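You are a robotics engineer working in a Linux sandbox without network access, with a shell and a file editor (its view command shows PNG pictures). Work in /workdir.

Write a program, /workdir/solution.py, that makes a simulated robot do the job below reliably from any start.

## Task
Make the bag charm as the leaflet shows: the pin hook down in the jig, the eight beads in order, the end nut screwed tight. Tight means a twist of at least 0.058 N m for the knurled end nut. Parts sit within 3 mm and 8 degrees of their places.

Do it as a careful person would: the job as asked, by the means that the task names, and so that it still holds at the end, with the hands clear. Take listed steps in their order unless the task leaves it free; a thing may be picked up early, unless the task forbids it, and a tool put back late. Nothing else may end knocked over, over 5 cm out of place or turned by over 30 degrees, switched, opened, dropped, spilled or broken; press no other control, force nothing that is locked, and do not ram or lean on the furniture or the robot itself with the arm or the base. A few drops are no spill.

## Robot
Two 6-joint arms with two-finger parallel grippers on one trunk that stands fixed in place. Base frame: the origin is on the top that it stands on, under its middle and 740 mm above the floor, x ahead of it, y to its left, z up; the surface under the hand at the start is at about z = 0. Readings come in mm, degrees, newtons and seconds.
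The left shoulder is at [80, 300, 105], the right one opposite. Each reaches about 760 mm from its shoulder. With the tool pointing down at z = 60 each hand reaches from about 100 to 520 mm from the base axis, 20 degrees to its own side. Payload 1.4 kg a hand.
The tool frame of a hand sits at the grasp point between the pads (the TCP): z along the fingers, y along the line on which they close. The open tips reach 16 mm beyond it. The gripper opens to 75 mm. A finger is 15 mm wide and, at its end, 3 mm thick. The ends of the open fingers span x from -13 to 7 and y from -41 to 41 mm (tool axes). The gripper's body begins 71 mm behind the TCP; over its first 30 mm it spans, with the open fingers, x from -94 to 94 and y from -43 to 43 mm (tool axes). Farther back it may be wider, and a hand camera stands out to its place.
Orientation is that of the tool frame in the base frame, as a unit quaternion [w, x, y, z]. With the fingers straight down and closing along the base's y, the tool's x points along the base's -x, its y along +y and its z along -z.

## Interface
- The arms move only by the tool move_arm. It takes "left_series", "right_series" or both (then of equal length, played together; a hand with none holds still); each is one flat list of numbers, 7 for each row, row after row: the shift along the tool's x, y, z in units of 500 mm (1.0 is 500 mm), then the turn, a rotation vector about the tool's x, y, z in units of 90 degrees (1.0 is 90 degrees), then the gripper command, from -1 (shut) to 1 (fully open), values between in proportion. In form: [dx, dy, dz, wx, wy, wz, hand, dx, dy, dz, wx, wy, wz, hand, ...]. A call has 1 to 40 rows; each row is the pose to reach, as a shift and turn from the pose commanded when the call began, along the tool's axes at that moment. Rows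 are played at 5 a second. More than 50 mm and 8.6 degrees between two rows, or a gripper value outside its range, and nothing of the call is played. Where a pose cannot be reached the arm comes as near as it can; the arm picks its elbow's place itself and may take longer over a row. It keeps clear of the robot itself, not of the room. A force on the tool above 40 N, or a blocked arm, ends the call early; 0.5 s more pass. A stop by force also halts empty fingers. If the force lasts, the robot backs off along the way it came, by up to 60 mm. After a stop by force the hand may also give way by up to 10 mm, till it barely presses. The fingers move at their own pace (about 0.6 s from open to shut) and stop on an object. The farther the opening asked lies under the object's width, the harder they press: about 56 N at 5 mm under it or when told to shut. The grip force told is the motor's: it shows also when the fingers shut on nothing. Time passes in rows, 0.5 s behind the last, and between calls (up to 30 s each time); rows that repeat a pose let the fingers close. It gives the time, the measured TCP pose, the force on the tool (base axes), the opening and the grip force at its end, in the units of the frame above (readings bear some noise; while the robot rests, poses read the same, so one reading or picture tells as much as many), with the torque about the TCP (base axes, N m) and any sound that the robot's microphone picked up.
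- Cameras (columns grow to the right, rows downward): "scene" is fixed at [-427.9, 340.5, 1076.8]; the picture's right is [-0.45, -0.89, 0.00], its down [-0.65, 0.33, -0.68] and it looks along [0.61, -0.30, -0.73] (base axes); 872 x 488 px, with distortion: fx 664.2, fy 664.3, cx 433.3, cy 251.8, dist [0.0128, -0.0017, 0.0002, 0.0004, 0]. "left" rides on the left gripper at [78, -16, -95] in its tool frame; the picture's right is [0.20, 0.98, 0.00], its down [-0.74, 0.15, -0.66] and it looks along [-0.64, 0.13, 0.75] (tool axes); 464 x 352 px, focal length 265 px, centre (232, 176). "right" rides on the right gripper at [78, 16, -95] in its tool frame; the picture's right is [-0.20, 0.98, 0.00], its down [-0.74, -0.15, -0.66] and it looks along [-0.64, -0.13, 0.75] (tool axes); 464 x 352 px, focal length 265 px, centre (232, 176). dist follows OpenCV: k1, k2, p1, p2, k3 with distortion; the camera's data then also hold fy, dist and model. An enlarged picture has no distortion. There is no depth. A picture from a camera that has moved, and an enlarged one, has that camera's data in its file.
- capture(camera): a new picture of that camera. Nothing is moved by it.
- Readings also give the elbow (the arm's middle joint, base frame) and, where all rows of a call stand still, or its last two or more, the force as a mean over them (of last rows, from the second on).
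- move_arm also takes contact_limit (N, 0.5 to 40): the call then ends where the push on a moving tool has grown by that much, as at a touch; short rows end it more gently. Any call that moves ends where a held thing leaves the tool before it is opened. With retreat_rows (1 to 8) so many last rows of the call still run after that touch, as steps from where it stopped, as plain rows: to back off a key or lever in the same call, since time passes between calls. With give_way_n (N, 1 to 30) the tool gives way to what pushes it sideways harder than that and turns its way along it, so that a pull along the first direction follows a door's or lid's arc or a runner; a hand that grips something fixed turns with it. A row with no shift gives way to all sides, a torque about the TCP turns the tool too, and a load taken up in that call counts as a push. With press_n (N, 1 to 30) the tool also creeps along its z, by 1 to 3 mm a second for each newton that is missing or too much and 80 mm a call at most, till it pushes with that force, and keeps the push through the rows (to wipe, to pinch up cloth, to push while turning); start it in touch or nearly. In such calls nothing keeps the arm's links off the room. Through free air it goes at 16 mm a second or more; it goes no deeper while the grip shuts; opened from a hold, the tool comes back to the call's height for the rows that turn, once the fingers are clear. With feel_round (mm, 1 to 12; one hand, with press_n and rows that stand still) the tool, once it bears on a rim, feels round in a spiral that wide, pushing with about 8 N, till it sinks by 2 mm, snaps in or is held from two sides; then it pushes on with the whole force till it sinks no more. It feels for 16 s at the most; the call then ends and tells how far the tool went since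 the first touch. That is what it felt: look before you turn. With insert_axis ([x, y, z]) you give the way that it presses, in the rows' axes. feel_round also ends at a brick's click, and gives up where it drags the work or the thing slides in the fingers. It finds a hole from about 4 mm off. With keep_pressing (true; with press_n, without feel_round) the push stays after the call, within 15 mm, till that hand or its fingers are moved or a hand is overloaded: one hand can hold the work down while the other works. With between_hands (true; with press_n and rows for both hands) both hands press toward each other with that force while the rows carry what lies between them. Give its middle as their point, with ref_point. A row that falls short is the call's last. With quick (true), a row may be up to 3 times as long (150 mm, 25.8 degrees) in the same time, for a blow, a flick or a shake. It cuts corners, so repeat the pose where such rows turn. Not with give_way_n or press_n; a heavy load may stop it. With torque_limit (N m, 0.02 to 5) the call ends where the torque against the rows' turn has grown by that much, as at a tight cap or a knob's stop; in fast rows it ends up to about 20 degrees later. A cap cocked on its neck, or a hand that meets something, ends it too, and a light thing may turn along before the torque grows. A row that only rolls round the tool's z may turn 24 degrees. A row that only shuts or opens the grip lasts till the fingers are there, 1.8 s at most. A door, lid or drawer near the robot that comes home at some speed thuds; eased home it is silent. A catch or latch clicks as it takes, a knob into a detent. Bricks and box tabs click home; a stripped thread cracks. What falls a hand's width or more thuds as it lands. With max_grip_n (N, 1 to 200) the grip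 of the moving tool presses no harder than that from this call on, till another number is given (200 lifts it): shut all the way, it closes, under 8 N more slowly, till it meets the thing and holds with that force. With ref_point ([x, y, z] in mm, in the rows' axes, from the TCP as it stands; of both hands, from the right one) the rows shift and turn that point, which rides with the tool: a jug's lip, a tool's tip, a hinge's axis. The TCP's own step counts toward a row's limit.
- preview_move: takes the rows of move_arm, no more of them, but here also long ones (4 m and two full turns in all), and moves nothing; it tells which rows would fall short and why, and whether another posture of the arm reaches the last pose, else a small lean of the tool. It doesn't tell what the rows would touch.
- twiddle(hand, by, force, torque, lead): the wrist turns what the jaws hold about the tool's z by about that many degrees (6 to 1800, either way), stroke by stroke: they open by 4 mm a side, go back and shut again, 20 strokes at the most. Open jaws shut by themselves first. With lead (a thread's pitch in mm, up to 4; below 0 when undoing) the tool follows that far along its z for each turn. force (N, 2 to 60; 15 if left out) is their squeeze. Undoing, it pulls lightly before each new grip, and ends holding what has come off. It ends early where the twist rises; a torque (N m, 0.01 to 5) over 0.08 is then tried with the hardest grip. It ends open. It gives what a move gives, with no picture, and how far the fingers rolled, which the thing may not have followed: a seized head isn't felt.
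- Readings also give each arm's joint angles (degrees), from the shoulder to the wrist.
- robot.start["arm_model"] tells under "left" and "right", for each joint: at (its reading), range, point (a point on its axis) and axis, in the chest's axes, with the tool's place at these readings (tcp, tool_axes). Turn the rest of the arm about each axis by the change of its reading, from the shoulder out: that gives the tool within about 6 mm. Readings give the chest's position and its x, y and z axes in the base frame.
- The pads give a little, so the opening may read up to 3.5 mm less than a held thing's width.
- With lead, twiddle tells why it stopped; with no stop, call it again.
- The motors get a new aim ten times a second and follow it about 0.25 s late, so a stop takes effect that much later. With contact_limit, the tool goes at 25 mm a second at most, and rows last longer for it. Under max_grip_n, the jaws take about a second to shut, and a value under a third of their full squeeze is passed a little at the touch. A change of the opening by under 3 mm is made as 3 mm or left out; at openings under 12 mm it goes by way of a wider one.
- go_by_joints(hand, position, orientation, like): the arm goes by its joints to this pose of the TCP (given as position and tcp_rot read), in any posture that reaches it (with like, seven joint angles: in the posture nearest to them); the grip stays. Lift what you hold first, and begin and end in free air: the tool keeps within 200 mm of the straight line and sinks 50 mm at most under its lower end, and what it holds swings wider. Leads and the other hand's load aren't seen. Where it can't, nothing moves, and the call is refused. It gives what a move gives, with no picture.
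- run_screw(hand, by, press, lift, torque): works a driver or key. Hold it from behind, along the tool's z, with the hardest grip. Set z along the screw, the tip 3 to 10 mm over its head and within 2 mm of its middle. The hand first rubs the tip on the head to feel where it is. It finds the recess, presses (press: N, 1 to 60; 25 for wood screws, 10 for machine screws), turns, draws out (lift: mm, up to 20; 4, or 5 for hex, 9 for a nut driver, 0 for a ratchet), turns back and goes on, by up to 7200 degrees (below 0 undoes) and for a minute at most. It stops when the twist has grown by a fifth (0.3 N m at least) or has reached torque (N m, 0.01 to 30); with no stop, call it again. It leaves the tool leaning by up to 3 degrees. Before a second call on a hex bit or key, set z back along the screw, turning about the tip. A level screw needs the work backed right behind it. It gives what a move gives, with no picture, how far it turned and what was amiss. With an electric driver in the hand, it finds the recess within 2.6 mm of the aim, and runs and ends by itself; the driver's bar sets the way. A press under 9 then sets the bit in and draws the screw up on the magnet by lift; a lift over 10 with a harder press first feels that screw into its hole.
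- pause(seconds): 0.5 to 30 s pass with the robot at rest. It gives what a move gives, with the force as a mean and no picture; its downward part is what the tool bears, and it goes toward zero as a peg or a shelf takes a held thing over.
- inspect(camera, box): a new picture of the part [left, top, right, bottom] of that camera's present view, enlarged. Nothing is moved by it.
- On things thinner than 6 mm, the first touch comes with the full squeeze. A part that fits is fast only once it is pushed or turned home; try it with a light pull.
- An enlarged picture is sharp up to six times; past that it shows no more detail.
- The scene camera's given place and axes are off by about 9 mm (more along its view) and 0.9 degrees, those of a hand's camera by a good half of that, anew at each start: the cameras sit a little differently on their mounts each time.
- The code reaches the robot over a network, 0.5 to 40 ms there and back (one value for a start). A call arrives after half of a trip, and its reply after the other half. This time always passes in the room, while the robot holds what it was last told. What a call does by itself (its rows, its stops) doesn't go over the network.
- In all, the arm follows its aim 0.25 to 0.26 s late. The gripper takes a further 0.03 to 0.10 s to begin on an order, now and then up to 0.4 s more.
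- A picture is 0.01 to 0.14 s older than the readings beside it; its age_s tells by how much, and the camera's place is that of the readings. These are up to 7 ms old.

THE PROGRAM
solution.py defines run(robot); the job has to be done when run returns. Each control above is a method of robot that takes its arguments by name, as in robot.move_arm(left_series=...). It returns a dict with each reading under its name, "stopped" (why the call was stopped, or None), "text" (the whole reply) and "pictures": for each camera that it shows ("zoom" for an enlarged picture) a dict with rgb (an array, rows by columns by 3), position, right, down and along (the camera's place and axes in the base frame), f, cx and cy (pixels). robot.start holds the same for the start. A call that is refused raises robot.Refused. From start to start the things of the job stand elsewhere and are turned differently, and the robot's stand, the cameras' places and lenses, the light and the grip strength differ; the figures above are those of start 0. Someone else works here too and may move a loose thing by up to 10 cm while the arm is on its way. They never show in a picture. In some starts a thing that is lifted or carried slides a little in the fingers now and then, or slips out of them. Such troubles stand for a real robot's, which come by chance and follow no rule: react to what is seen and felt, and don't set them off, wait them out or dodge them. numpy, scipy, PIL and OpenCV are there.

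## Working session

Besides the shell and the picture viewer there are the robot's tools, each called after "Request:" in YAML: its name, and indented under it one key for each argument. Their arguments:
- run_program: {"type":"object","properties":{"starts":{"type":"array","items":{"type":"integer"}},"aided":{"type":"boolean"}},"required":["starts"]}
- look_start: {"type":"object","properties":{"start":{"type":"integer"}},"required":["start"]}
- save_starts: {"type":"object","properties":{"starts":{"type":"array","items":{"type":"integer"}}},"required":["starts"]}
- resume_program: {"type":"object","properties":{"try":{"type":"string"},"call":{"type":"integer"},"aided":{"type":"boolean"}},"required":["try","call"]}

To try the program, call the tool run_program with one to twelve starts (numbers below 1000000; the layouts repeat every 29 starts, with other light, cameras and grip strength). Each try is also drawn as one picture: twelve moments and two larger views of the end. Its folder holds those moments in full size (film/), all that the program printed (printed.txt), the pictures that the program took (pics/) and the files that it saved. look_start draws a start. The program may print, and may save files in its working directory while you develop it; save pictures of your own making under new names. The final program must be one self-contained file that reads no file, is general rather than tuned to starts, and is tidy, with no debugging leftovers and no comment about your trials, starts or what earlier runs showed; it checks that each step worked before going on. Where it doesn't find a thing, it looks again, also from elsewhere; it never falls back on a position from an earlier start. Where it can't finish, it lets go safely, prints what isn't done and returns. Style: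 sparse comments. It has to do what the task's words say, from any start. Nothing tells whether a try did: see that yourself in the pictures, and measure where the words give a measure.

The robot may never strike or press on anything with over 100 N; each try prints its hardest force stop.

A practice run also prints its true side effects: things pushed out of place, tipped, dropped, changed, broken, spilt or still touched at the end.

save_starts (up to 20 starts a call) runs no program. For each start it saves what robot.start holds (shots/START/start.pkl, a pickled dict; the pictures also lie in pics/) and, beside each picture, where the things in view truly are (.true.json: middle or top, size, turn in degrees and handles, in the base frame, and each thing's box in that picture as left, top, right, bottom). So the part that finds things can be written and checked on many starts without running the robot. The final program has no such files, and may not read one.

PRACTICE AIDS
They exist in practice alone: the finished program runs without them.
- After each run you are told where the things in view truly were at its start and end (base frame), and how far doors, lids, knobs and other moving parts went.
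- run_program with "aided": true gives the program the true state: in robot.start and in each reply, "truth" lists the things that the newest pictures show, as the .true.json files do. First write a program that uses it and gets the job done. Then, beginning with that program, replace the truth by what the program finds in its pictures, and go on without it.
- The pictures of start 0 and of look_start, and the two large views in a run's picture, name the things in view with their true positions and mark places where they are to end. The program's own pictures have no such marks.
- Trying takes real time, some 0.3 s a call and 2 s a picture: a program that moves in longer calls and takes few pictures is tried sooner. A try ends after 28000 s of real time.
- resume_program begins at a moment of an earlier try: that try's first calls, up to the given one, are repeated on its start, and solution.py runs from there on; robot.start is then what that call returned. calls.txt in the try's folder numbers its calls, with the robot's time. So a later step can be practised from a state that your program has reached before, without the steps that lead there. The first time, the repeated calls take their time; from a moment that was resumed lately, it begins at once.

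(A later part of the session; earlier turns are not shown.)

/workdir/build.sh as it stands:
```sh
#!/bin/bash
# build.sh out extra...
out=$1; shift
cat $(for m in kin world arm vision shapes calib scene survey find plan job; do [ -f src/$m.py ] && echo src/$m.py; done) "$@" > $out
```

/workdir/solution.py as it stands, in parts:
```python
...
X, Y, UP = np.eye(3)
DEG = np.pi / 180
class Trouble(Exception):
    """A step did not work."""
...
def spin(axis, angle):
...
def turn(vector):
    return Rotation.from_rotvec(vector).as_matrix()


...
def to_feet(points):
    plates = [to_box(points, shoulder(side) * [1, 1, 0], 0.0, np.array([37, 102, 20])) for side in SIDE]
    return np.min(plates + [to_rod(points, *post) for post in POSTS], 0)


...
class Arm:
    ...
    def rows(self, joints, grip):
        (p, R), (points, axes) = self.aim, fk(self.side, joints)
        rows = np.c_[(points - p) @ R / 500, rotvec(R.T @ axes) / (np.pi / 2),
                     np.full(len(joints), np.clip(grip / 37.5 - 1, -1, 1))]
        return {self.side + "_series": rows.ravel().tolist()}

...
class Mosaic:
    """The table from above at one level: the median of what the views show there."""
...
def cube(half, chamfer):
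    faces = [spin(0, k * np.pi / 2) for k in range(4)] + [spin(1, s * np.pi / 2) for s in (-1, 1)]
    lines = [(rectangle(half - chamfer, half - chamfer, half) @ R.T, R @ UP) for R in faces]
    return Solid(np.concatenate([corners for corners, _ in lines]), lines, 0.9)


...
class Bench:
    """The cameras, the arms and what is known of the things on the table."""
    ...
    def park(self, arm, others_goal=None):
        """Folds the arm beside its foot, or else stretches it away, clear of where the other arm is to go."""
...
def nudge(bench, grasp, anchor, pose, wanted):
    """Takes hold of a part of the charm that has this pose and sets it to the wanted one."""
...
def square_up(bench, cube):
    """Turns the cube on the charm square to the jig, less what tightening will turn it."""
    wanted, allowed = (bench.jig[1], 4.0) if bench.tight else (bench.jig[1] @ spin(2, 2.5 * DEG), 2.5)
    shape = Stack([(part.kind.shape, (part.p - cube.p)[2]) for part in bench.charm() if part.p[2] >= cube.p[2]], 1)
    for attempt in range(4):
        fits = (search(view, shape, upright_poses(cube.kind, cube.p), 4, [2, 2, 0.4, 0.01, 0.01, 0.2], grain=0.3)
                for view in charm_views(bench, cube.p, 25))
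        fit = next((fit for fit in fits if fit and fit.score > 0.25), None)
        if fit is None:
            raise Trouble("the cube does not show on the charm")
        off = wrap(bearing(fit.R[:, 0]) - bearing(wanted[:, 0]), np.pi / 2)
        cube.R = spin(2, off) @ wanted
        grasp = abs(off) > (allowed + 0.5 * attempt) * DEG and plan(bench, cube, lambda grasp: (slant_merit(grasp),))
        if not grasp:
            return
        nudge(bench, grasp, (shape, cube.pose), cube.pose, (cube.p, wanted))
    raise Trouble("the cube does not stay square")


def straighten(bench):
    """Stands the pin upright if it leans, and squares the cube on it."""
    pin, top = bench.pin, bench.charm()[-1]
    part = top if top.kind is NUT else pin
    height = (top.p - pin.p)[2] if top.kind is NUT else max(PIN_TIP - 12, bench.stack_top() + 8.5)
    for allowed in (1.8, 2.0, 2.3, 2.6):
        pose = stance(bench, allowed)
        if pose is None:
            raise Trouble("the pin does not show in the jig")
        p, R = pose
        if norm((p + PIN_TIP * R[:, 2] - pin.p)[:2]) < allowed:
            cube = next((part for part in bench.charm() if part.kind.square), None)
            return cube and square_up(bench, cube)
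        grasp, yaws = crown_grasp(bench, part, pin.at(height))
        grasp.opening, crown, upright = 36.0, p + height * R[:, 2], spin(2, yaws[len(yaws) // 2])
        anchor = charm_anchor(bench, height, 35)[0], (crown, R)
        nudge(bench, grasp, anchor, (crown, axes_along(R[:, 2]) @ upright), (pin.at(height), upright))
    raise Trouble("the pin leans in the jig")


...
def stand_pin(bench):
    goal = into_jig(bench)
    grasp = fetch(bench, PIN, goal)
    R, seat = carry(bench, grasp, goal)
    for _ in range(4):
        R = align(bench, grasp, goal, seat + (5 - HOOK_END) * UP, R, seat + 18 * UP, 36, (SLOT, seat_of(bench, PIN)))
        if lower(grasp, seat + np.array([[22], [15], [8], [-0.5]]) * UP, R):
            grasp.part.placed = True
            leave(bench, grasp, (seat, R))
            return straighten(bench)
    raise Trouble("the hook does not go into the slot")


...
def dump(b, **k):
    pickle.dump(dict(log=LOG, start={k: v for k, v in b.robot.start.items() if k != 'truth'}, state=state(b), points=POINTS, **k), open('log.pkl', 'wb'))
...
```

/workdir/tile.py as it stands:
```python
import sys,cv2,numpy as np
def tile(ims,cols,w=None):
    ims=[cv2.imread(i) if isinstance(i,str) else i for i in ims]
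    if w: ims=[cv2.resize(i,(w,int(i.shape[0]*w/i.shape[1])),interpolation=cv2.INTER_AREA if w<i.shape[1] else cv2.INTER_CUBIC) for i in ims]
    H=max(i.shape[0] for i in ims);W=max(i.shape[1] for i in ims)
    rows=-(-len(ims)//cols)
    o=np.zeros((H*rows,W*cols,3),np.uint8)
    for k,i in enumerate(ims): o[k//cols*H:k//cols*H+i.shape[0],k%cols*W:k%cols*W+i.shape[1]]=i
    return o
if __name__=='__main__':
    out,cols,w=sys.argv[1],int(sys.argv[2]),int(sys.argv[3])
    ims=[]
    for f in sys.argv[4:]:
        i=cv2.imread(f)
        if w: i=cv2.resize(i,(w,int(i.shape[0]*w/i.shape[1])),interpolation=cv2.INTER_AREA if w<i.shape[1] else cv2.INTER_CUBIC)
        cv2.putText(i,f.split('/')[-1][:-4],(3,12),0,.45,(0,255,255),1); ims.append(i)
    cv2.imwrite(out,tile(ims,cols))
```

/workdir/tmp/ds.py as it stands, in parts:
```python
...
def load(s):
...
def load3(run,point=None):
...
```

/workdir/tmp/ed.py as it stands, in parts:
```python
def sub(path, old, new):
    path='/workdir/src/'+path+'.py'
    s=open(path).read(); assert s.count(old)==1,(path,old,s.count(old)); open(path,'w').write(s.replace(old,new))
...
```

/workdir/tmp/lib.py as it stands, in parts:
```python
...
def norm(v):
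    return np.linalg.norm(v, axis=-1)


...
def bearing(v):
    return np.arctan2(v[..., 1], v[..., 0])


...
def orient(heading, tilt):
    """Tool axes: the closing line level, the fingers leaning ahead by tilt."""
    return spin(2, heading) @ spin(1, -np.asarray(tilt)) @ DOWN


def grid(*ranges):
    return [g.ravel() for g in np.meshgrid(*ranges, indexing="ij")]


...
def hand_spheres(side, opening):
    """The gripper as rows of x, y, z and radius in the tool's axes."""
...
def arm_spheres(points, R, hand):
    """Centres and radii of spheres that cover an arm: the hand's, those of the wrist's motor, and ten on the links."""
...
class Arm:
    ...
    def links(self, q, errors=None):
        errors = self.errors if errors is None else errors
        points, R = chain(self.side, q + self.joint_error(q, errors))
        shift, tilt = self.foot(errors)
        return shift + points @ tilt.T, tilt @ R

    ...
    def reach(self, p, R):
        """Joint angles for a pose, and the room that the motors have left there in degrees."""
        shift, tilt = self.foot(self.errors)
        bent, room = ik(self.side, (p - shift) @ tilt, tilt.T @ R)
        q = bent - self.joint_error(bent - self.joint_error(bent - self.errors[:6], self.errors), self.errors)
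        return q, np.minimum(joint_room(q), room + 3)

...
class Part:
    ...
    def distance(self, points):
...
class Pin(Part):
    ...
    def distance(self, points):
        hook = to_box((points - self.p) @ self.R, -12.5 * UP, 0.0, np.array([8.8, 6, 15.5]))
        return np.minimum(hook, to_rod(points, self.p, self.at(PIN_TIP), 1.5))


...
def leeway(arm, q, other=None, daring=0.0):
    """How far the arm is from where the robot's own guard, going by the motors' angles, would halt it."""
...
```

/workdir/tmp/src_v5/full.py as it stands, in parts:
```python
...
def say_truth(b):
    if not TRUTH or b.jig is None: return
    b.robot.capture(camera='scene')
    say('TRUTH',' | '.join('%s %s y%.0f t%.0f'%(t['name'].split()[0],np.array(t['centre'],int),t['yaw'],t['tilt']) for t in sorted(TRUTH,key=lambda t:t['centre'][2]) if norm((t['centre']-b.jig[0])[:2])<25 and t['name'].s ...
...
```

```bash
cd /workdir && ls runs/028_start11/film | head -30; ls runs/028_start11/pics | tail -3; for r in 028_start11 028_start15 028_start19 029_start121 029_start133 029_start117; do echo == $r; grep TRUTH runs/$r/out.txt | tail -1; awk '/checkpoint screw10/{f=1} f' runs/$r/out.txt | cut -c1-210 | grep -v "  go \|park\|refit"; done
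```

```text
00_0s.png
01_51s.png
02_124s.png
03_215s.png
04_329s.png
05_481s.png
06_664s.png
07_798s.png
08_962s.png
09_1095s.png
10_1281s.png
11_1460s.png
991_zoom.png
999_zoom.json
999_zoom.png
== 028_start11
2434 c1060 TRUTH charm [350 -20  93] y-1 t0 | purple [350 -19 133] y-30 t0 | knurled [349 -20 178] y75 t0
2434 c1060 checkpoint screw10
2436 c1063   stance(1.80) -> ([352.49 -16.33  35.21],arr)
2438 c1065    plan(purple@[352.2 -17.4 133. ] z[-0. -0.  1.]) -> grasp(right hp[-1.5  0.   9. ] axis[-0.5   0.   -0.87] open33)
2449 c1071       shut right 25 -> 16.5
2489 c1074    nudge(grasp(right hp[-1.5  0.   9. ] axis[-0.5   0.   -0.87] open33) (,([352.19 -17.38 133.03],arr)) ([352.19 -17.38 133.03],arr) ([352.19 -17.38 133.03],arr)) -> None
2491 c1077   square_up(purple@[352.2 -17.4 133. ] z[-0. -0.  1.]) -> None
2491 c1077  straighten() -> None
2494 c1078 END rss 434.812 cpu 255.529587074
== 028_start15
1740 c776 TRUTH charm [280 151  93] y88 t1 | purple [281 152 133] y-95 t1 | knurled [280 153 178] y-180 t1
1740 c776 checkpoint screw10
1745 c781   stance(1.80) -> ([282.16 149.79  34.39],arr)
1745 c781   crown_grasp(nut@[281.8 149.4 178. ] z[-0. -0.  1.] [281.81 149.38 178.02]) -> (grasp(left hp[ 0.   0.  13.3] axis[-0.5   0.   -0.87] open26),arr)
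1753 c788       shut left 25 -> 14.4
1760 c791   nudge(grasp(left hp[ 0.   0.  13.3] axis[-0.5   0.   -0.87] open36) (,([282.34 152.1  178.88],arr)) ([282.34 152.1  178.88],arr) ([281.81 149.38 178.02],arr)) -> None
1763 c794   stance(2.00) -> ([282.13 149.4   34.46],arr)
1764 c796    plan(purple@[281.8 149.4 133. ] z[-0. -0.  1.]) -> grasp(left hp[-1.5  0.   9. ] axis[-0.5   0.   -0.87] open33)
1775 c804       shut left 25 -> 16.7
1790 c808    nudge(grasp(left hp[-1.5  0.   9. ] axis[-0.5   0.   -0.87] open33) (,([281.81 149.38 133.02],arr)) ([281.81 149.38 133.02],arr) ([281.81 149.38 133.02],arr)) -> None
1792 c811   square_up(purple@[281.8 149.4 133. ] z[-0. -0.  1.]) -> None
1792 c811  straighten() -> None
1794 c812 END rss 381.484 cpu 151.162299775
== 028_start19
1831 c800 TRUTH charm [280 101  93] y-92 t0 | purple [280 101 133] y175 t0 | knurled [280 101 178] y160 t0
1831 c800 checkpoint screw10
1834 c803   stance(1.80) -> ([281.88 100.73  35.68],arr)
1836 c805    plan(purple@[282.5 100.3 133. ] z[-0. -0.  1.]) -> grasp(left hp[-1.5  0.   9. ] axis[-0.5   0.   -0.87] open33)
1847 c813       shut left 25 -> 16.4
1859 c816    nudge(grasp(left hp[-1.5  0.   9. ] axis[-0.5   0.   -0.87] open33) (,([282.48 100.3  133.  ],arr)) ([282.48 100.3  133.  ],arr) ([282.48 100.3  133.  ],arr)) -> None
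1862 c819    plan(purple@[282.5 100.3 133. ] z[-0. -0.  1.]) -> grasp(left hp[-1.5  0.   9. ] axis[-0.5   0.   -0.87] open33)
1874 c827       shut left 25 -> 16.8
1887 c830    nudge(grasp(left hp[-1.5  0.   9. ] axis[-0.5   0.   -0.87] open33) (,([282.48 100.3  133.  ],arr)) ([282.48 100.3  133.  ],arr) ([282.48 100.3  133.  ],arr)) -> None
1889 c833   square_up(purple@[282.5 100.3 133. ] z[-0. -0.  1.]) -> None
1889 c833  straighten() -> None
1891 c834 END rss 331.3 cpu 182.042429234
== 029_start121
2046 c894 TRUTH charm [280 100  93] y89 t0 | purple [280 100 133] y-98 t0 | knurled [280 100 178] y169 t0
2046 c894 checkpoint screw10
2049 c897   stance(1.80) -> ([282.38 100.69  35.27],arr)
2051 c899    plan(purple@[282.3 100.1 133. ] z[-0.  0.  1.]) -> grasp(left hp[-1.5  0.   9. ] axis[-0.5   0.   -0.87] open33)
2065 c908       shut left 25 -> 16.8
2089 c913    nudge(grasp(left hp[-1.5  0.   9. ] axis[-0.5   0.   -0.87] open33) (,([282.3  100.11 132.97],arr)) ([282.3  100.11 132.97],arr) ([282.3  100.11 132.97],arr)) -> None
2094 c916   square_up(purple@[282.3 100.1 133. ] z[-0.  0.  1.]) -> None
2094 c916  straighten() -> None
2097 c917 END rss 331.164 cpu 169.758777144
== 029_start133
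1959 c817 TRUTH charm [280  50  93] y88 t0 | purple [279  51 133] y85 t0 | knurled [280  50 178] y-97 t0
1959 c817 checkpoint screw10
1962 c820   stance(1.80) -> ([283.98  49.6   33.72],arr)
1964 c822    plan(purple@[282.9  49.5 133. ] z[-0.  0.  1.]) -> grasp(right hp[-1.5  0.   9. ] axis[-0.5   0.   -0.87] open33)
1985 c832       shut right 25 -> 17.0
2009 c837    nudge(grasp(right hp[-1.5  0.   9. ] axis[-0.5   0.   -0.87] open33) (,([282.85  49.49 133.  ],arr)) ([282.85  49.49 133.  ],arr) ([282.85  49.49 133.  ],arr)) -> None
2015 c841   square_up(purple@[282.9  49.5 133. ] z[-0.  0.  1.]) -> None
2015 c841  straighten() -> None
2017 c842 END rss 443.032 cpu 134.436023751
== 029_start117
4219 c1728 TRUTH charm [180 -50  93] y88 t0 | purple [180 -50 133] y-6 t0 | knurled [180 -50 178] y-99 t0
4219 c1728 checkpoint screw10
4222 c1731   stance(1.80) -> ([180.87 -46.51  35.21],arr)
4223 c1733    plan(purple@[181.2 -47.2 133. ] z[-0. -0.  1.]) -> grasp(left hp[-1.5  0.   9. ] axis[-0.5   0.   -0.87] open33)
4236 c1743       shut left 25 -> 16.8
4251 c1748    nudge(grasp(left hp[-1.5  0.   9. ] axis[-0.5   0.   -0.87] open33) (,([181.17 -47.21 133.01],arr)) ([181.17 -47.21 133.01],arr) ([181.17 -47.21 133.01],arr)) -> None
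4256 c1752   square_up(purple@[181.2 -47.2 133. ] z[-0. -0.  1.]) -> None
4256 c1752  straighten() -> None
4258 c1753 END rss 431.904 cpu 743.526629018
```

```bash
cd /workdir && PYTHONPATH=tmp python - <<'E'
from ed import *
sub('job','''        nudge(bench, grasp, (shape, cube.pose), cube.pose, (cube.p, wanted))
''','''        bench.tight = bench.tight and abs(off) < 9 * DEG    # the nut may turn back with the cube
        nudge(bench, grasp, (shape, cube.pose), cube.pose, (cube.p, wanted))
''')
sub('job','''                return straighten(bench)
        except Exception as mishap:''','''                straighten(bench)
                if bench.tight:
                    return None
                raise Trouble("the nut may have eased")
        except Exception as mishap:''')
E
cat >> src/full.py <<'E'
_finish=finish
def finish(b):
    _finish(b); say_truth(b)
E
./build.sh solution.py src/dev.py src/full.py && python -c "import ast;ast.parse(open('solution.py').read())"
```

```text
(no output)
```

Request:
run_program:
  starts: [153,146,161,173,157,170]
  aided: true

```text
start 153: the program ran to its end; ended at 1309 s after 1163 calls; force stops 0; side effects: none; picture: runs/030_start153/film.png
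truly, at the start (base frame, mm): charm pin middle [328.0, -303.0, 22.0], turned 0.0 degrees; gold disc bead middle [304.0, -134.0, 5.0], turned 22.0 degrees; teal barrel bead middle [251.0, -154.0, 10.0], turned -70.0 degrees; white round bead middle [389.0, 20.0, 9.0], turned -146.0 degrees; large orange bead middle [91.0, -158.0, 12.0], turned 115.0 degrees; white round bead middle [101.0, -88.0, 9.0], turned -111.0 degrees; purple cube bead middle [90.0, -44.0, 9.0], turned 175.0 degrees; teal barrel bead middle [107.0, 33.0, 10.0], turned -175.0 degrees; gold disc bead middle [366.0, -118.0, 5.0], turned 90.0 degrees; knurled end nut middle [22.0, -197.0, 8.0], turned 11.0 degrees; pin rest middle [329.0, -306.0, 13.0], turned -90.0 degrees; leaflet middle [550.0, -214.0, 133.0], turned -94.0 degrees; pink round bead middle [235.0, -290.0, 19.0], turned -90.0 degrees; bead board middle [205.0, -290.0, 8.0], turned -90.0 degrees; sealed bead jar middle [630.0, 290.0, 40.0], turned -81.0 degrees; green cube bead middle [235.0, 145.0, 19.0], turned -90.0 degrees
truly, at the end (base frame, mm): gold disc bead middle [180.0, -101.0, 41.0], turned 46.0 degrees; teal barrel bead middle [181.0, -100.0, 152.0], turned -102.0 degrees; white round bead middle [181.0, -101.0, 75.0], turned -170.0 degrees; large orange bead middle [180.0, -100.0, 95.0], turned 152.0 degrees; white round bead middle [180.0, -100.0, 116.0], turned -168.0 degrees; purple cube bead middle [181.0, -100.0, 133.0], turned 92.0 degrees; teal barrel bead middle [180.0, -101.0, 56.0], turned 82.0 degrees; gold disc bead middle [181.0, -100.0, 166.0], turned 34.0 degrees; knurled end nut middle [22.0, -197.0, 8.0], turned 11.0 degrees; pink round bead middle [235.0, -290.0, 19.0], turned -90.0 degrees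; bead board middle [205.0, -290.0, 8.0], turned -90.0 degrees; pin rest middle [329.0, -306.0, 13.0], turned -90.0 degrees; green cube bead middle [235.0, 145.0, 19.0], turned -90.0 degrees; bead board middle [205.0, 90.0, 8.0], turned -90.0 degrees
Not done: setting the nut on, screwing the nut tight (the nut part cannot be reached).

start 146: the program ran to its end; ended at 885 s after 568 calls; force stops 0; side effects: none; picture: runs/030_start146/film.png
truly, at the start (base frame, mm): charm pin middle [332.0, -266.0, 22.0], turned -1.0 degrees; gold disc bead middle [215.0, 300.0, 5.0], turned 65.0 degrees; teal barrel bead middle [292.0, -92.0, 10.0], turned 64.0 degrees; white round bead middle [36.0, -102.0, 9.0], turned 4.0 degrees; large orange bead middle [93.0, 11.0, 12.0], turned 139.0 degrees; white round bead middle [303.0, 51.0, 9.0], turned 119.0 degrees; purple cube bead middle [111.0, 147.0, 9.0], turned 67.0 degrees; teal barrel bead middle [251.0, -44.0, 10.0], turned 29.0 degrees; gold disc bead middle [318.0, -14.0, 5.0], turned -116.0 degrees; knurled end nut middle [80.0, -101.0, 8.0], turned 0.0 degrees; pin rest middle [332.0, -269.0, 13.0], turned -91.0 degrees; green cube bead middle [235.0, 195.0, 19.0], turned -90.0 degrees; bead board middle [205.0, -240.0, 8.0], turned -90.0 degrees; sealed bead jar middle [630.0, 340.0, 40.0], turned -81.0 degrees; leaflet middle [490.0, 39.0, 133.0], turned -98.0 degrees; bead board middle [205.0, 140.0, 8.0], turned -90.0 degrees
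truly, at the end (base frame, mm): 
Not done: the white bead, the purple bead, the teal bead, the gold bead, setting the nut on, screwing the nut tight (the white part cannot be reached).

start 161: the program ran to its end; ended at 1376 s after 989 calls; force stops 0; side effects: none; picture: runs/030_start161/film.png
truly, at the start (base frame, mm): charm pin middle [353.0, -171.0, 22.0], turned 22.0 degrees; gold disc bead middle [316.0, 6.0, 5.0], turned -152.0 degrees; teal barrel bead middle [295.0, 52.0, 10.0], turned 27.0 degrees; white round bead middle [375.0, -1.0, 9.0], turned -92.0 degrees; large orange bead middle [271.0, -66.0, 12.0], turned -59.0 degrees; white round bead middle [219.0, 16.0, 9.0], turned 115.0 degrees; purple cube bead middle [140.0, 37.0, 9.0], turned 77.0 degrees; teal barrel bead middle [74.0, 135.0, 10.0], turned 105.0 degrees; gold disc bead middle [274.0, -428.0, 5.0], turned 108.0 degrees; knurled end nut middle [342.0, -360.0, 8.0], turned -10.0 degrees; pin rest middle [355.0, -174.0, 13.0], turned -68.0 degrees; pink round bead middle [235.0, -240.0, 19.0], turned -90.0 degrees; green cube bead middle [235.0, 195.0, 19.0], turned -90.0 degrees; leaflet middle [549.0, -135.0, 133.0], turned -99.0 degrees; bead board middle [205.0, -240.0, 8.0], turned -90.0 degrees; sealed bead jar middle [630.0, 340.0, 40.0], turned -81.0 degrees
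truly, at the end (base frame, mm): gold disc bead middle [180.0, -50.0, 41.0], turned -168.0 degrees; teal barrel bead middle [180.0, -49.0, 56.0], turned 5.0 degrees; white round bead middle [180.0, -49.0, 75.0], turned -52.0 degrees; large orange bead middle [180.0, -50.0, 95.0], turned -28.0 degrees; white round bead middle [180.0, -49.0, 116.0], turned 124.0 degrees; purple cube bead middle [181.0, -49.0, 133.0], turned -1.0 degrees; teal barrel bead middle [180.0, -49.0, 152.0], turned 56.0 degrees; gold disc bead middle [180.0, -49.0, 166.0], turned 178.0 degrees; knurled end nut middle [180.0, -49.0, 178.0], turned 69.0 degrees; pink round bead middle [235.0, -240.0, 19.0], turned -90.0 degrees; bead board middle [205.0, -240.0, 8.0], turned -90.0 degrees; green cube bead middle [235.0, 195.0, 19.0], turned -90.0 degrees; bead board middle [205.0, 140.0, 8.0], turned -90.0 degrees; pin rest middle [354.0, -174.0, 13.0], turned -68.0 degrees
The charm is made.

start 173: the program ran to its end; ended at 1053 s after 779 calls; force stops 0; side effects: none; picture: runs/030_start173/film.png
truly, at the start (base frame, mm): charm pin middle [341.0, -191.0, 22.0], turned -11.0 degrees; gold disc bead middle [346.0, 158.0, 5.0], turned -58.0 degrees; teal barrel bead middle [369.0, -42.0, 10.0], turned -176.0 degrees; white round bead middle [252.0, 57.0, 9.0], turned -136.0 degrees; large orange bead middle [104.0, 4.0, 12.0], turned -110.0 degrees; white round bead middle [318.0, 275.0, 9.0], turned 169.0 degrees; purple cube bead middle [174.0, -33.0, 9.0], turned 59.0 degrees; teal barrel bead middle [258.0, 2.0, 10.0], turned -74.0 degrees; gold disc bead middle [373.0, 102.0, 5.0], turned 31.0 degrees; knurled end nut middle [103.0, -105.0, 8.0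], turned -180.0 degrees; pin rest middle [341.0, -195.0, 13.0], turned -101.0 degrees; green cube bead middle [235.0, 295.0, 19.0], turned -90.0 degrees; bead board middle [205.0, 240.0, 8.0], turned -90.0 degrees; leaflet middle [522.0, 87.0, 133.0], turned -94.0 degrees; pink round bead middle [235.0, -140.0, 19.0], turned -90.0 degrees; black barrel bead middle [175.0, 240.0, 20.0], turned -90.0 degrees
truly, at the end (base frame, mm): gold disc bead middle [180.0, 50.0, 42.0], turned -85.0 degrees; teal barrel bead middle [180.0, 48.0, 152.0], turned 171.0 degrees; white round bead middle [180.0, 49.0, 75.0], turned -153.0 degrees; large orange bead middle [180.0, 49.0, 95.0], turned 6.0 degrees; white round bead middle [180.0, 48.0, 116.0], turned 139.0 degrees; purple cube bead middle [181.0, 48.0, 133.0], turned -90.0 degrees; teal barrel bead middle [181.0, 49.0, 56.0], turned -40.0 degrees; gold disc bead middle [180.0, 47.0, 166.0], turned 4.0 degrees; knurled end nut middle [180.0, 47.0, 178.0], turned -134.0 degrees; green cube bead middle [235.0, 295.0, 19.0], turned -90.0 degrees; black barrel bead middle [175.0, 240.0, 20.0], turned -90.0 degrees; bead board middle [205.0, 240.0, 8.0], turned -90.0 degrees; pin rest middle [341.0, -195.0, 13.0], turned -101.0 degrees; bead board middle [205.0, -140.0, 8.0], turned -90.0 degrees
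The charm is made.

start 157: the program ran to its end; ended at 666 s after 504 calls; force stops 0; side effects: none; picture: runs/030_start157/film.png
truly, at the start (base frame, mm): charm pin middle [361.0, -185.0, 22.0], turned -8.0 degrees; teal barrel bead middle [280.0, -182.0, 20.0], turned -33.0 degrees; white round bead middle [318.0, 228.0, 9.0], turned 135.0 degrees; large orange bead middle [109.0, -3.0, 12.0], turned 31.0 degrees; purple cube bead middle [52.0, 72.0, 9.0], turned 9.0 degrees; teal barrel bead middle [267.0, 4.0, 10.0], turned -29.0 degrees; gold disc bead middle [329.0, 142.0, 5.0], turned 58.0 degrees; pin rest middle [361.0, -188.0, 13.0], turned -98.0 degrees; green cube bead middle [235.0, 295.0, 19.0], turned -90.0 degrees; bead board middle [205.0, 240.0, 8.0], turned -90.0 degrees; pink round bead middle [253.0, -137.0, 19.0], turned -90.0 degrees; black barrel bead middle [175.0, 240.0, 20.0], turned -90.0 degrees; bead board middle [223.0, -137.0, 8.0], turned -90.0 degrees; sealed bead jar middle [630.0, 440.0, 40.0], turned -81.0 degrees; cord spool middle [640.0, -420.0, 20.0], turned -99.0 degrees; leaflet middle [552.0, 34.0, 133.0], turned -93.0 degrees
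truly, at the end (base frame, mm): charm pin middle [180.0, 50.0, 93.0], turned 90.0 degrees; teal barrel bead middle [280.0, -182.0, 20.0], turned -33.0 degrees; white round bead middle [180.0, 51.0, 75.0], turned 7.0 degrees; large orange bead middle [181.0, 51.0, 96.0], turned 139.0 degrees; white round bead middle [180.0, 50.0, 116.0], turned 53.0 degrees; purple cube bead middle [52.0, 72.0, 9.0], turned 9.0 degrees; teal barrel bead middle [180.0, 50.0, 56.0], turned 55.0 degrees; gold disc bead middle [181.0, 50.0, 42.0], turned -46.0 degrees; green cube bead middle [235.0, 295.0, 19.0], turned -90.0 degrees; black barrel bead middle [175.0, 240.0, 20.0], turned -90.0 degrees; bead board middle [205.0, 240.0, 8.0], turned -90.0 degrees; bead board middle [223.0, -137.0, 8.0], turned -90.0 degrees; pink round bead middle [253.0, -137.0, 19.0], turned -90.0 degrees; pin rest middle [361.0, -188.0, 13.0], turned -98.0 degrees
Not done: the purple bead, the teal bead, the gold bead, setting the nut on, screwing the nut tight (the purple part cannot be reached).

start 170: the program ran to its end; ended at 1707 s after 1243 calls; force stops 0; side effects: none; picture: runs/030_start170/film.png
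truly, at the start (base frame, mm): charm pin middle [455.0, -62.0, 22.0], turned -17.0 degrees; gold disc bead middle [441.0, 194.0, 5.0], turned -159.0 degrees; teal barrel bead middle [194.0, 127.0, 10.0], turned -29.0 degrees; white round bead middle [438.0, 74.0, 9.0], turned -122.0 degrees; large orange bead middle [210.0, 189.0, 12.0], turned -39.0 degrees; white round bead middle [363.0, 171.0, 9.0], turned 105.0 degrees; purple cube bead middle [455.0, 134.0, 9.0], turned -178.0 degrees; teal barrel bead middle [383.0, 229.0, 10.0], turned -151.0 degrees; gold disc bead middle [228.0, -90.0, 5.0], turned 106.0 degrees; knurled end nut middle [177.0, -33.0, 8.0], turned 93.0 degrees; green cube bead middle [335.0, 395.0, 19.0], turned -90.0 degrees; bead board middle [305.0, 340.0, 8.0], turned -90.0 degrees; black barrel bead middle [275.0, 340.0, 20.0], turned -90.0 degrees; pink round bead middle [341.0, -71.0, 19.0], turned -96.0 degrees; pin rest middle [454.0, -65.0, 13.0], turned -107.0 degrees; bead board middle [311.0, -68.0, 8.0], turned -96.0 degrees
truly, at the end (base frame, mm): charm pin middle [280.0, 150.0, 93.0], turned -88.0 degrees; gold disc bead middle [280.0, 150.0, 41.0], turned 169.0 degrees; teal barrel bead middle [280.0, 150.0, 152.0], turned -69.0 degrees; white round bead middle [280.0, 150.0, 75.0], turned -99.0 degrees; large orange bead middle [281.0, 150.0, 95.0], turned 22.0 degrees; white round bead middle [280.0, 150.0, 116.0], turned 117.0 degrees; purple cube bead middle [280.0, 151.0, 133.0], turned -92.0 degrees; teal barrel bead middle [280.0, 151.0, 56.0], turned -176.0 degrees; gold disc bead middle [280.0, 150.0, 166.0], turned 121.0 degrees; knurled end nut middle [280.0, 150.0, 178.0], turned 102.0 degrees; black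 barrel bead middle [275.0, 340.0, 20.0], turned -90.0 degrees; green cube bead middle [335.0, 395.0, 19.0], turned -90.0 degrees; bead board middle [305.0, 340.0, 8.0], turned -90.0 degrees
The charm is made.
```

```bash
cd /workdir; for d in runs/030_start*; do echo "== ${d##*/}"; grep -h "MISHAP\|BUG\|END rss\|TEXT" $d/out.txt | grep -v "torque grew" | cut -c1-200 | awk '{k=$0; sub(/^ *[0-9]+ c[0-9]+/,"",k)} k!=p{print} {p=k}' | head -16; grep "TRUTH" $d/out.txt | tail -2; done
```

```text
== 030_start146
 739 c430    TEXT move_arm heard: thud | stopped in row 8 (right hand): the held thing left the tool; the commanded pose is now the measured one
 739 c430 MISHAP thread stopped in row 8 (right hand): the held thing left the tool; the commanded pose is now the measured one
 807 c463 MISHAP thread the white part cannot be reached
1185 c568 END rss 508.852 cpu 305.434135042
1153 c564 TRUTH charm [180 -50  93] y89 t0
1185 c568 TRUTH charm [180 -50  93] y89 t0
== 030_start153
 427 c261 MISHAP thread the gold part is not where it was
1471 c863 MISHAP start_nut the nut part cannot be reached
1839 c1163 END rss 468.3 cpu 424.181338609
1818 c1156 TRUTH purple [ 181 -100  133] y92 t0
1839 c1163 TRUTH purple [ 181 -100  133] y92 t0
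== 030_start157
 788 c428 MISHAP thread the purple part cannot be reached
 952 c504 END rss 513.98 cpu 189.076513586
 919 c496 TRUTH charm [180  50  93] y90 t0
 952 c504 TRUTH charm [180  50  93] y90 t0
== 030_start161
 831 c449 MISHAP thread the purple part stays 3.6 mm off its line
2167 c989 END rss 499.832 cpu 228.04299052
2122 c965 TRUTH charm [180 -50  93] y88 t0 | purple [181 -49 133] y-4 t0 | knurled [180 -49 178] y66 t0
2167 c989 TRUTH charm [180 -50  93] y92 t0 | purple [181 -49 133] y-1 t0 | knurled [180 -49 178] y69 t0
== 030_start170
 363 c204 MISHAP stand_pin the pin part stays 7.3 mm off its line
3035 c1243 END rss 457.664 cpu 282.841441081
2981 c1204 TRUTH charm [280 151  93] y-92 t1 | purple [280 152 133] y-96 t1 | knurled [280 153 178] y98 t1
3035 c1243 TRUTH charm [280 150  93] y-88 t0 | purple [280 151 133] y-92 t0 | knurled [280 150 178] y102 t0
== 030_start173
1758 c779 END rss 506.092 cpu 188.934784505
1709 c738 TRUTH charm [180  50  93] y88 t0 | purple [181  51 133] y-91 t0 | knurled [180  51 178] y-135 t0
1758 c779 TRUTH charm [180  48  93] y89 t1 | purple [181  48 133] y-90 t1 | knurled [180  47 178] y-134 t1
```

```bash
cd /workdir && for s in 153 146 157; do echo "== $s"; awk '/MISHAP.*cannot be reached/{exit} {print}' runs/030_start$s/out.txt | grep -v "park" | tail -12 | cut -c1-190;  awk '/MISHAP.*cannot be reached/{exit} {print}' runs/030_start$s/out.txt | grep -c permitted; done; awk '/checkpoint screw10/{f=1} f' runs/030_start173/out.txt | cut -c1-250
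```

```text
== 153
1470 c854    permitted(grasp(right hp[-1.5  0.  14.8] axis[ 0.34  0.   -0.94] open31)) -> False
1470 c855    permitted(grasp(right hp[ 1.  0. 14.] axis[ 0.26  0.   -0.97] open31)) -> False
1470 c856    permitted(grasp(right hp[-0.5  0.  11. ] axis[ 0.26  0.   -0.97] open31)) -> False
1470 c857    permitted(grasp(right hp[ 1.4  0.  14.8] axis[ 0.26  0.   -0.97] open31)) -> False
1470 c858    permitted(grasp(right hp[ 0.2  0.  12.5] axis[ 0.26  0.   -0.97] open31)) -> False
1471 c859    permitted(grasp(right hp[ 1.  0. 14.] axis[ 0.17  0.   -0.98] open31)) -> False
1471 c860    permitted(grasp(right hp[ 1.4  0.  14.8] axis[ 0.17  0.   -0.98] open31)) -> False
1471 c861    permitted(grasp(right hp[ 1.4  0.  14.8] axis[ 0.09  0.   -1.  ] open31)) -> False
1471 c862    permitted(grasp(right hp[ 1.  0. 14.] axis[ 0.26  0.   -0.97] open31)) -> False
1471 c863    permitted(grasp(right hp[ 1.4  0.  14.8] axis[ 0.26  0.   -0.97] open31)) -> False
1471 c863   plan(nut@[  20.6 -198.5    7.6] z[-0. -0.  1.]) -> None
1471 c863  restage(nut@[  20.6 -198.5    7.6] z[-0. -0.  1.]) TROUBLE the nut part cannot be reached
54
== 146
 783 c460 TRUTH charm [180 -50  93] y89 t0
 783 c460 checkpoint traced5
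 783 c460 STEP thread white
 790 c462  examine(white@[56.  -8.9  9. ] z[ 0. -0.  1.]) -> True
 790 c462  plan(white@[55.  -7.5  9. ] z[ 0. -0.  1.]) -> None
 791 c462   handy_way(left [320. 300.   0.] white@[55.  -7.5  9. ] z[ 0. -0.  1.]) -> ([ 1.  0. -0.],1.00)
 791 c462   handy_way(right [ 267.85 -420.      0.  ] white@[55.  -7.5  9. ] z[ 0. -0.  1.]) -> ([ 0.87 -0.5  -0.  ],1.00)
 794 c462   plan(white@[55.  -7.5  9. ] z[ 0. -0.  1.]) -> None
 802 c463   plan(white@[55.  -7.5  9. ] z[ 0. -0.  1.]) -> None
 805 c463   plan(white@[55.  -7.5  9. ] z[ 0. -0.  1.]) -> None
 807 c463   plan(white@[55.  -7.5  9. ] z[ 0. -0.  1.]) -> None
 807 c463  restage(white@[55.  -7.5  9. ] z[ 0. -0.  1.]) TROUBLE the white part cannot be reached
0
== 157
 776 c424 TRUTH charm [180  50  93] y90 t0
 776 c424 checkpoint thread6
 776 c424 STEP thread purple
 779 c426  examine(purple@[53.  70.4  8.5] z[0. 0. 1.]) -> True
 779 c426  plan(purple@[53.  69.   8.5] z[-0. -0. -1.]) -> None
 779 c426   handy_way(left [300.42  59.58   0.  ] purple@[53.  69.   8.5] z[-0. -0. -1.]) -> ([ 0.71 -0.71 -0.  ],1.00)
 779 c426   handy_way(right [ 418.63 -331.38    0.  ] purple@[53.  69.   8.5] z[-0. -0. -1.]) -> ([ 1.   -0.09 -0.  ],1.00)
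 780 c426   plan(purple@[53.  69.   8.5] z[-0. -0. -1.]) -> None
 788 c428   plan(purple@[53.  69.   8.5] z[-0. -0. -1.]) -> None
 788 c428   plan(purple@[53.  69.   8.5] z[-0. -0. -1.]) -> None
 788 c428   plan(purple@[53.  69.   8.5] z[-0. -0. -1.]) -> None
 788 c428  restage(purple@[53.  69.   8.5] z[-0. -0. -1.]) TROUBLE the purple part cannot be reached
0
1709 c738 checkpoint screw10
1713 c743   stance(1.80) -> ([181.6   50.33  35.53],arr)
1713 c743   crown_grasp(nut@[181.8  49.  178. ] z[-0.  0.  1.] [181.77  49.02 177.99]) -> (grasp(left hp[ 0.   0.  13.3] axis[-0.57  0.   -0.82] open26),arr)
1715 c745       go left [178.5  60.1 190.8] err [-0.4  0.3  0.4] F [0.6, -0.2, 1.3] open 35.9
1716 c747       go left [177.   58.9 190.4] err [-0.  -0.3  0.1] F [-0.6, 1.0, -0.6] open 35.9
1720 c748       shut left 25 -> 14.1
1727 c750    STRAYED left 8.5 mm 2.0 deg rows 3 [-64.36 -21.47 111.11  54.41  -0.29  -3.8 ] [-64.29 -21.47 111.46  55.98  -0.17  -4.18]
1727 c750       go left [177.   54.8 188.5] err [ 1.5 -4.1  2.2] F [-0.8, 1.2, 2.7] open 14.1
1730 c753   nudge(grasp(left hp[ 0.   0.  13.3] axis[-0.57  0.   -0.82] open36) (,([181.75  52.99 180.01],arr)) ([181.75  52.99 180.01],arr) ([181.77  49.02 177.99],arr)) -> None
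1733 c758   stance(2.00) -> ([181.19  49.68  36.24],arr)
1733 c758   crown_grasp(nut@[181.8  49.  178. ] z[-0.  0.  1.] [181.77  49.02 177.99]) -> (grasp(left hp[ 0.   0.  13.3] axis[-0.57  0.   -0.82] open26),arr)
1736 c761       go left [178.2  51.  191.8] err [-0.2 -0.6  0.2] F [0.7, -0.6, 0.4] open 36.1
1737 c764       go left [178.1  51.  190.5] err [-0.2 -0.1  0.3] F [0.9, -0.1, 1.9] open 36.1
1741 c765       shut left 25 -> 13.9
1749 c767    STRAYED left 8.8 mm 2.0 deg rows 3 [-63.65 -22.21 111.87  54.16   0.22  -3.37] [-63.65 -22.17 112.22  55.75   0.33  -3.39]
1749 c767       go left [178.4  55.9 187.6] err [ 1.1 -2.3  2.1] F [0.6, 1.8, 0.6] open 13.9
1751 c770   nudge(grasp(left hp[ 0.   0.  13.3] axis[-0.57  0.   -0.82] open36) (,([181.44  44.46 180.65],arr)) ([181.44  44.46 180.65],arr) ([181.77  49.02 177.99],arr)) -> None
1755 c775   stance(2.30) -> ([181.39  49.49  35.87],arr)
1756 c777   square_up(purple@[181.8  49.  133. ] z[-0.  0.  1.]) -> None
1756 c777  straighten() -> None
1758 c778  park(left) -> None
1758 c778  park(right) -> None
1758 c779 TRUTH charm [180  48  93] y89 t1 | purple [181  48 133] y-90 t1 | knurled [180  47 178] y-134 t1
1758 c779 END rss 506.092 cpu 188.934784505
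```

```bash
cd /workdir && python - <<'E'
import pickle
D=pickle.load(open('runs/030_start173/log.pkl','rb'))
print([(e['n'],e['tag'],e['side'],e['call']) for e in D['log'] if e['call']>738])
E
cat tmp/show.py | head -30; python - <<'E'
import json,glob
f=sorted(glob.glob('/workdir/shots/0/pics/*.true.json'))[0]
print(json.load(open(f))['things'][0])
E
```

```text
[(272, 'anchored_view', 'left', 740), (273, 'gauged_view', 'left', 741), (274, 'anchored_view', 'left', 742), (275, 'gauged_view', 'left', 743), (276, 'anchored_view', 'left', 746), (277, 'anchored_view', 'left', 755), (278, 'gauged_view', 'left', 756), (279, 'anchored_view', 'left', 757), (280, 'gauged_view', 'left', 758), (281, 'anchored_view', 'left', 762), (282, 'anchored_view', 'left', 772), (283, 'gauged_view', 'left', 773), (284, 'anchored_view', 'left', 774), (285, 'gauged_view', 'left', 775), (286, 'anchored_view', 'left', 776), (287, 'gauged_view', 'left', 777)]
import sys,pickle,glob,cv2,numpy as np
def render(e,w=340):
    im=cv2.imdecode(e['png'],1)[...,::-1].copy(); k=w/im.shape[1]
    im=cv2.resize(im,None,fx=k,fy=k,interpolation=cv2.INTER_AREA); s=''
    for uv,score,_ in e['marks'].values():
        for u in (uv*k).astype(int): im[max(u[1],0):u[1]+1,max(u[0],0):u[0]+1]=(0,255,0)
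        s+=' %.2f'%score
    cv2.putText(im,'%d %s %s%s'%(e['n'],e['side'][0],e['tag'][:10],s[:22]),(2,12),0,.42,(0,255,255),1)
    out=np.zeros((int(w*352/464),w,3),np.uint8); h=min(len(out),len(im)); out[:h,:im.shape[1]]=im[:h,:w]; return out
def montage(ims,cols):
    while len(ims)%cols: ims.append(ims[0]*0)
    return np.vstack([np.hstack(ims[i:i+cols]) for i in range(0,len(ims),cols)])
if __name__=='__main__':
    ims=[];w=340
    for a in sys.argv[1:]:
        if a[0]=='w': w=int(a[1:])
        elif '_' in a: L=pickle.load(open(glob.glob('/workdir/runs/'+a.replace('_','_start'))[0]+'/log.pkl','rb'))['log']
        elif a[0].isalpha(): ims+=[render(e,w) for e in L if e['tag']==a]
        elif '-' in a: i,j=map(int,a.split('-')); ims+=[render(e,w) for e in L[i:j+1]]
        else: ims.append(render(L[int(a)],w))
    cv2.imwrite('/workdir/tmp/o.png',montage(ims,min(len(ims),1380//w)))
{'name': 'charm pin', 'centre': [513.0, -126.0, 22.0], 'size': [18.0, 12.0, 174.0], 'yaw': 42.0, 'tilt': 90, 'foot_top_z': [11.0, 32.0]}
```

```bash
cd /workdir && python tmp/show.py w455 030_173 272 273 275 278 280 283
```

```text
(no output)
```

View /workdir/tmp/o.png

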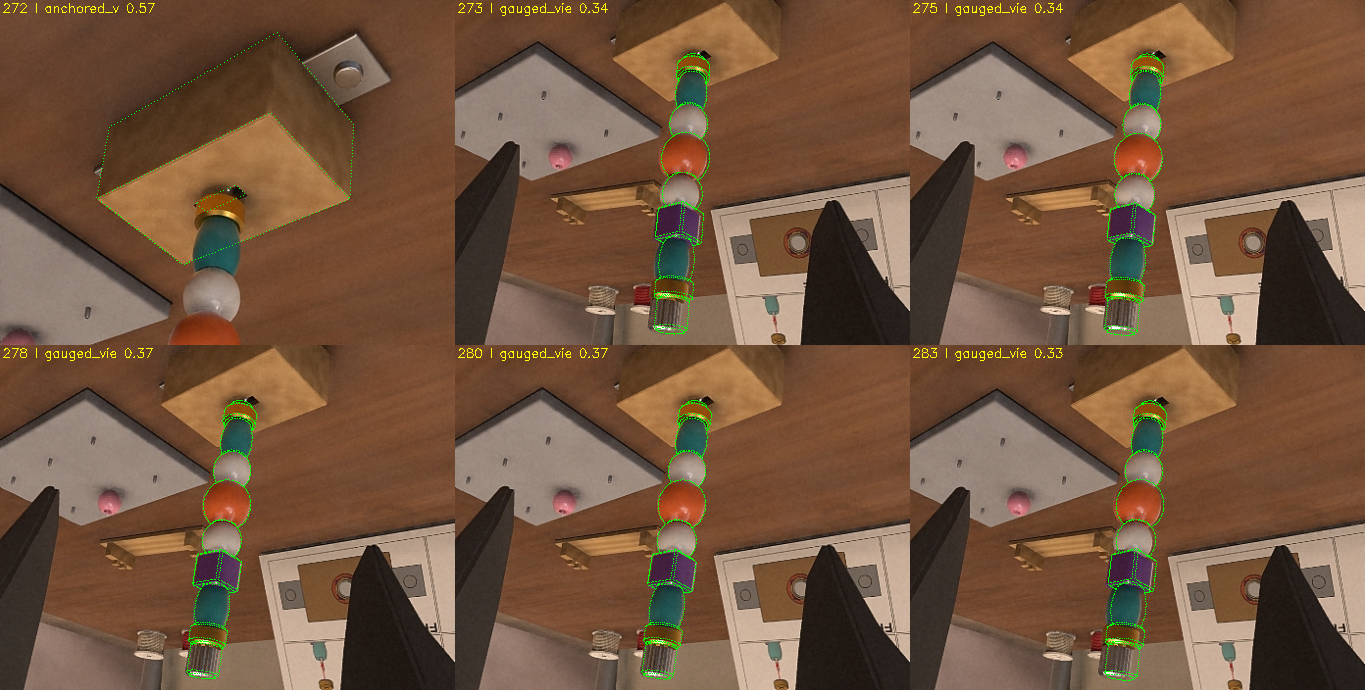

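```bash
cd /workdir && python - <<'E'
import pickle
for s in (157,146,153):
    D=pickle.load(open(f'runs/030_start{s}/log.pkl','rb'))
    print(s,[(e['n'],e['tag'],e['side']) for e in D['log'] if e['tag'] in('examine','find_hole')][-4:], [n for n,_ in D['points']][-3:])
E
cd tmp; cat > t39.py <<'E'
from ds import *
def study(run,pt,name,near,tilts=np.arange(-80,81,5)):
    b,V=load3(run,pt); part=min((p for p in b.parts if p.kind.name==name and not p.placed),key=lambda p:norm(p.p[:2]-near))
    print(run,part.p,bearing(part.R[:,0])/DEG)
    for arm in b.arms.values():
        heading,tilt,roll=grid((np.arange(0,360,90)*DEG+bearing(part.R[:,0])) if part.kind.square else np.arange(0,360,10)*DEG,tilts*DEG,[0])
        R=orient(heading,tilt); hold=np.array([1.0,0,14]); p=part.p-R@hold
        q,room=arm.reach(p,R); k=room>4
        if not k.any(): print(arm.side,'none'); continue
        q,heading,tilt=q[k],heading[k],tilt[k]
        hand=hand_spheres(arm.side,part.kind.width+8); C,r=arm_spheres(*arm.links(q),hand)
        d=b.distance(C[:,:-3],[part])-1.15*r[:-3]; lw=leeway(arm,q)
        for i in np.argsort(-np.minimum(d.min(1),lw+20))[:6]:
            j=d[i].argmin(); print('  ',arm.side,int(heading[i]/DEG),int(tilt[i]/DEG),'gap %.1f'%d[i,j],C[i,j].round(),r[j],'leeway %.0f'%lw[i],(q[i]/DEG).round())
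study('030_157',None,'purple',[53,69]); study('030_146',None,'white',[55,-7]); study('030_153',None,'nut',[20,-198])
E
python t39.py
```

```text
157 [(262, 'examine', 'left'), (265, 'examine', 'left'), (266, 'examine', 'left'), (267, 'examine', 'left')] ['traced6', 'traced6', 'traced6']
146 [(263, 'examine', 'right'), (266, 'examine', 'right'), (276, 'examine', 'right'), (279, 'examine', 'right')] ['traced5', 'traced5', 'traced5']
153 [(474, 'find_hole', 'right'), (475, 'find_hole', 'right'), (483, 'examine', 'right'), (488, 'examine', 'right')] ['traced9', 'traced9', 'traced9']
030_157 [53.36 69.44  8.5 ] 8.919596878905308
   left 188 40 gap -3.8 [145.  41. 175.] 34.0 leeway -22 [-74.  -3. 134.  50.  41.  97.]
   left 188 35 gap 4.4 [58. 56.  6.] 1.6 leeway -25 [-78.  -5. 134.  48.  36.  92.]
   left 278 45 gap -4.4 [ 14. 208.  33.] 17.0 leeway -28 [-104.  -40.  163.   10.  -17.  -19.]
   left 278 40 gap 4.2 [39. 70.  6.] 1.6 leeway -29 [-102.  -35.  158.   14.  -14.  -19.]
   left 8 10 gap -7.2 [-46.  37. 110.] 17.0 leeway -29 [ -92.   -6.  131.   51.   -9. -102.]
   left 278 50 gap -10.7 [ 14. 209.  20.] 17.0 leeway -26 [-107.  -45.  167.    6.  -20.  -20.]
   right 8 0 gap 6.3 [48. 83.  8.] 1.6 leeway -14 [85. 26. 95. 57. -2. 78.]
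   right 8 -5 gap 4.9 [143.  57. 101.] 19.0 leeway -10 [83. 28. 94. 58. -7. 75.]
   right 98 10 gap 4.0 [ 52.  22. 282.] 44.0 leeway -10 [92. 24. 97. 47. -3. -5.]
   right 8 5 gap 6.0 [52. 55.  8.] 1.6 leeway -17 [87. 25. 96. 56.  3. 80.]
   right 98 5 gap 2.4 [ 52.  -5. 293.] 44.0 leeway -9 [92. 29. 90. 54. -2. -5.]
   right 98 0 gap 0.7 [ 50.  16. 286.] 44.0 leeway -12 [92. 34. 83. 61. -2. -5.]
030_146 [56.22 -7.76  9.  ] -5.359652214955914
   left 180 35 gap -3.5 [52. 10. 39.] 3.5 leeway -18 [-79.  16. 111.  59.  36. 105.]
   left 190 35 gap -6.6 [49.  9. 39.] 3.5 leeway -24 [-79.  12. 116.  51.  36.  93.]
   left 180 40 gap -7.6 [147. -49. 172.] 34.0 leeway -18 [-76.  19. 109.  62.  40. 109.]
   left 20 -35 gap -7.5 [157.   0.  36.] 13.0 leeway -28 [-65.  16. 124.  42.  36. -82.]
   left 170 29 gap -7.8 [ 17. -28. 119.] 13.0 leeway -17 [-82.  18. 107.  63.  30. 112.]
   left 310 -29 gap -8.9 [ 42. -15.  10.] 1.6 leeway -25 [-79.  46.  75.  84.  16. -24.]
   right 180 35 gap -3.5 [52. 10. 39.] 3.5 leeway -9 [  79.   13.  115.   57.  -34. -108.]
   right 160 35 gap -4.9 [ 24. -25. 122.] 13.0 leeway -21 [ 79.   4. 125.  42. -34. -83.]
   right 20 -29 gap -5.6 [48.  6. 10.] 1.6 leeway -22 [ 72.  31. 100.  67. -23.  43.]
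   right 150 40 gap -6.3 [169. -93.  45.] 17.0 leeway -25 [ 77.  -0. 132.  32. -37. -73.]
   right 330 0 gap -7.3 [ 45. -25.  40.] 6.0 leeway -26 [ 84.   5. 123.  51.   1. 109.]
   right 20 -35 gap -7.5 [157.   0.  36.] 13.0 leeway -23 [ 71.  35.  97.  70. -26.  40.]
030_153 [  24.35 -197.54    7.6 ] 6.037695528277052
   left 250 50 gap -8.9 [  36. -205.   11.] 1.6 leeway -27 [-88.  24. 113.  -5.  18.  12.]
   left 250 45 gap -9.1 [  35. -205.   10.] 1.6 leeway -26 [-89.  25. 106.   5.  17.  13.]
   left 250 40 gap -9.3 [  35. -205.   10.] 1.6 leeway -27 [-90.  28. 100.  14.  15.  13.]
   left 260 40 gap -9.8 [ 41. -25. 253.] 44.0 leeway -20 [-92.  27. 101.  12.   8.   4.]
   left 239 50 gap -10.7 [  34. -207.   11.] 1.6 leeway -29 [-86.  26. 109.   0.  28.  21.]
   left 239 45 gap -10.9 [  34. -207.   10.] 1.6 leeway -28 [-87.  27. 103.   9.  25.  22.]
   right 130 -20 gap 3.8 [  32. -186.    6.] 1.6 leeway -16 [119.  -1. 136.  63.   2. -10.]
   right 130 -25 gap 3.5 [  32. -186.    5.] 1.6 leeway -7 [120.   5. 134.  65.   3.  -9.]
   right 140 -35 gap 2.9 [  30. -185.    5.] 1.6 leeway -2 [126.  15. 130.  69.   6. -11.]
   right 140 -29 gap 2.8 [  18. -210.    9.] 1.6 leeway -4 [126.   9. 132.  67.   5. -12.]
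   right 140 -25 gap 2.7 [  18. -210.    9.] 1.6 leeway -5 [125.   4. 135.  65.   5. -13.]
   right 140 -20 gap 2.7 [  18. -210.    8.] 1.6 leeway -16 [124.  -2. 137.  63.   4. -15.]
```

```bash
cd /workdir && cat > src/exp15.py <<'E'


def run(robot):
    b=Bench(robot); out=open('out.txt','w')
    b.leaflet=(np.array([700.,0,0]),-np.pi/2); b.leaflet_doubt=10; b.clutter=np.full(Mosaic.SHAPE,500.,np.float32)
    for a in b.arms.values(): b.park(a)
    res=[]
    for name,c,w in (('nut',[22,-197,7.6],15),('cube',[52,72,8.5],19),('ball',[55,-7.5,9],20),('gold',[126,272,4.5],18)):
        for arm in b.arms.values():
            heading,tilt,roll=grid(np.arange(0,360,10)*DEG,np.arange(-60,61,7.5)*DEG,np.array([0,-20,20])*DEG)
            R=orient(heading,tilt)@spin(0,roll); p=np.array(c)-R@np.array([1.0,0,13.5])
            q,room=arm.reach(p,R); k=np.flatnonzero(room>3)
            if not len(k): continue
            C,r=arm_spheres(*arm.links(q[k]),hand_spheres(arm.side,w+8))
            gap=np.minimum((to_feet(C[:,:-3])-r[:-3]).min(1)+5,(C[:,:-3,2]-r[:-3]).min(1)); k,gap=k[gap>0],gap[gap>0]
            lw=leeway(arm,q[k]); order=np.argsort(-lw)[:170]
            for i,g,l in zip(k[order],gap[order],lw[order]):
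                J=arm.reach(p[i]-np.array([[70],[40],[15],[0]])*R[i,:,2]+np.array([[40],[0],[0],[0]])*UP,R[i])[0]
                lead=np.linspace(arm.aimed_joints,J[0],8)[1:-1]
                t=robot.preview_move(**arm.rows(np.r_[lead,J],w+7))['text']
                res.append((name,arm.side,heading[i]/DEG,tilt[i]/DEG,roll[i]/DEG,g,l,q[i],t))
    import pickle; pickle.dump(res,open('res.pkl','wb'))
E
./build.sh solution.py src/exp15.py
```

```text
(no output)
```

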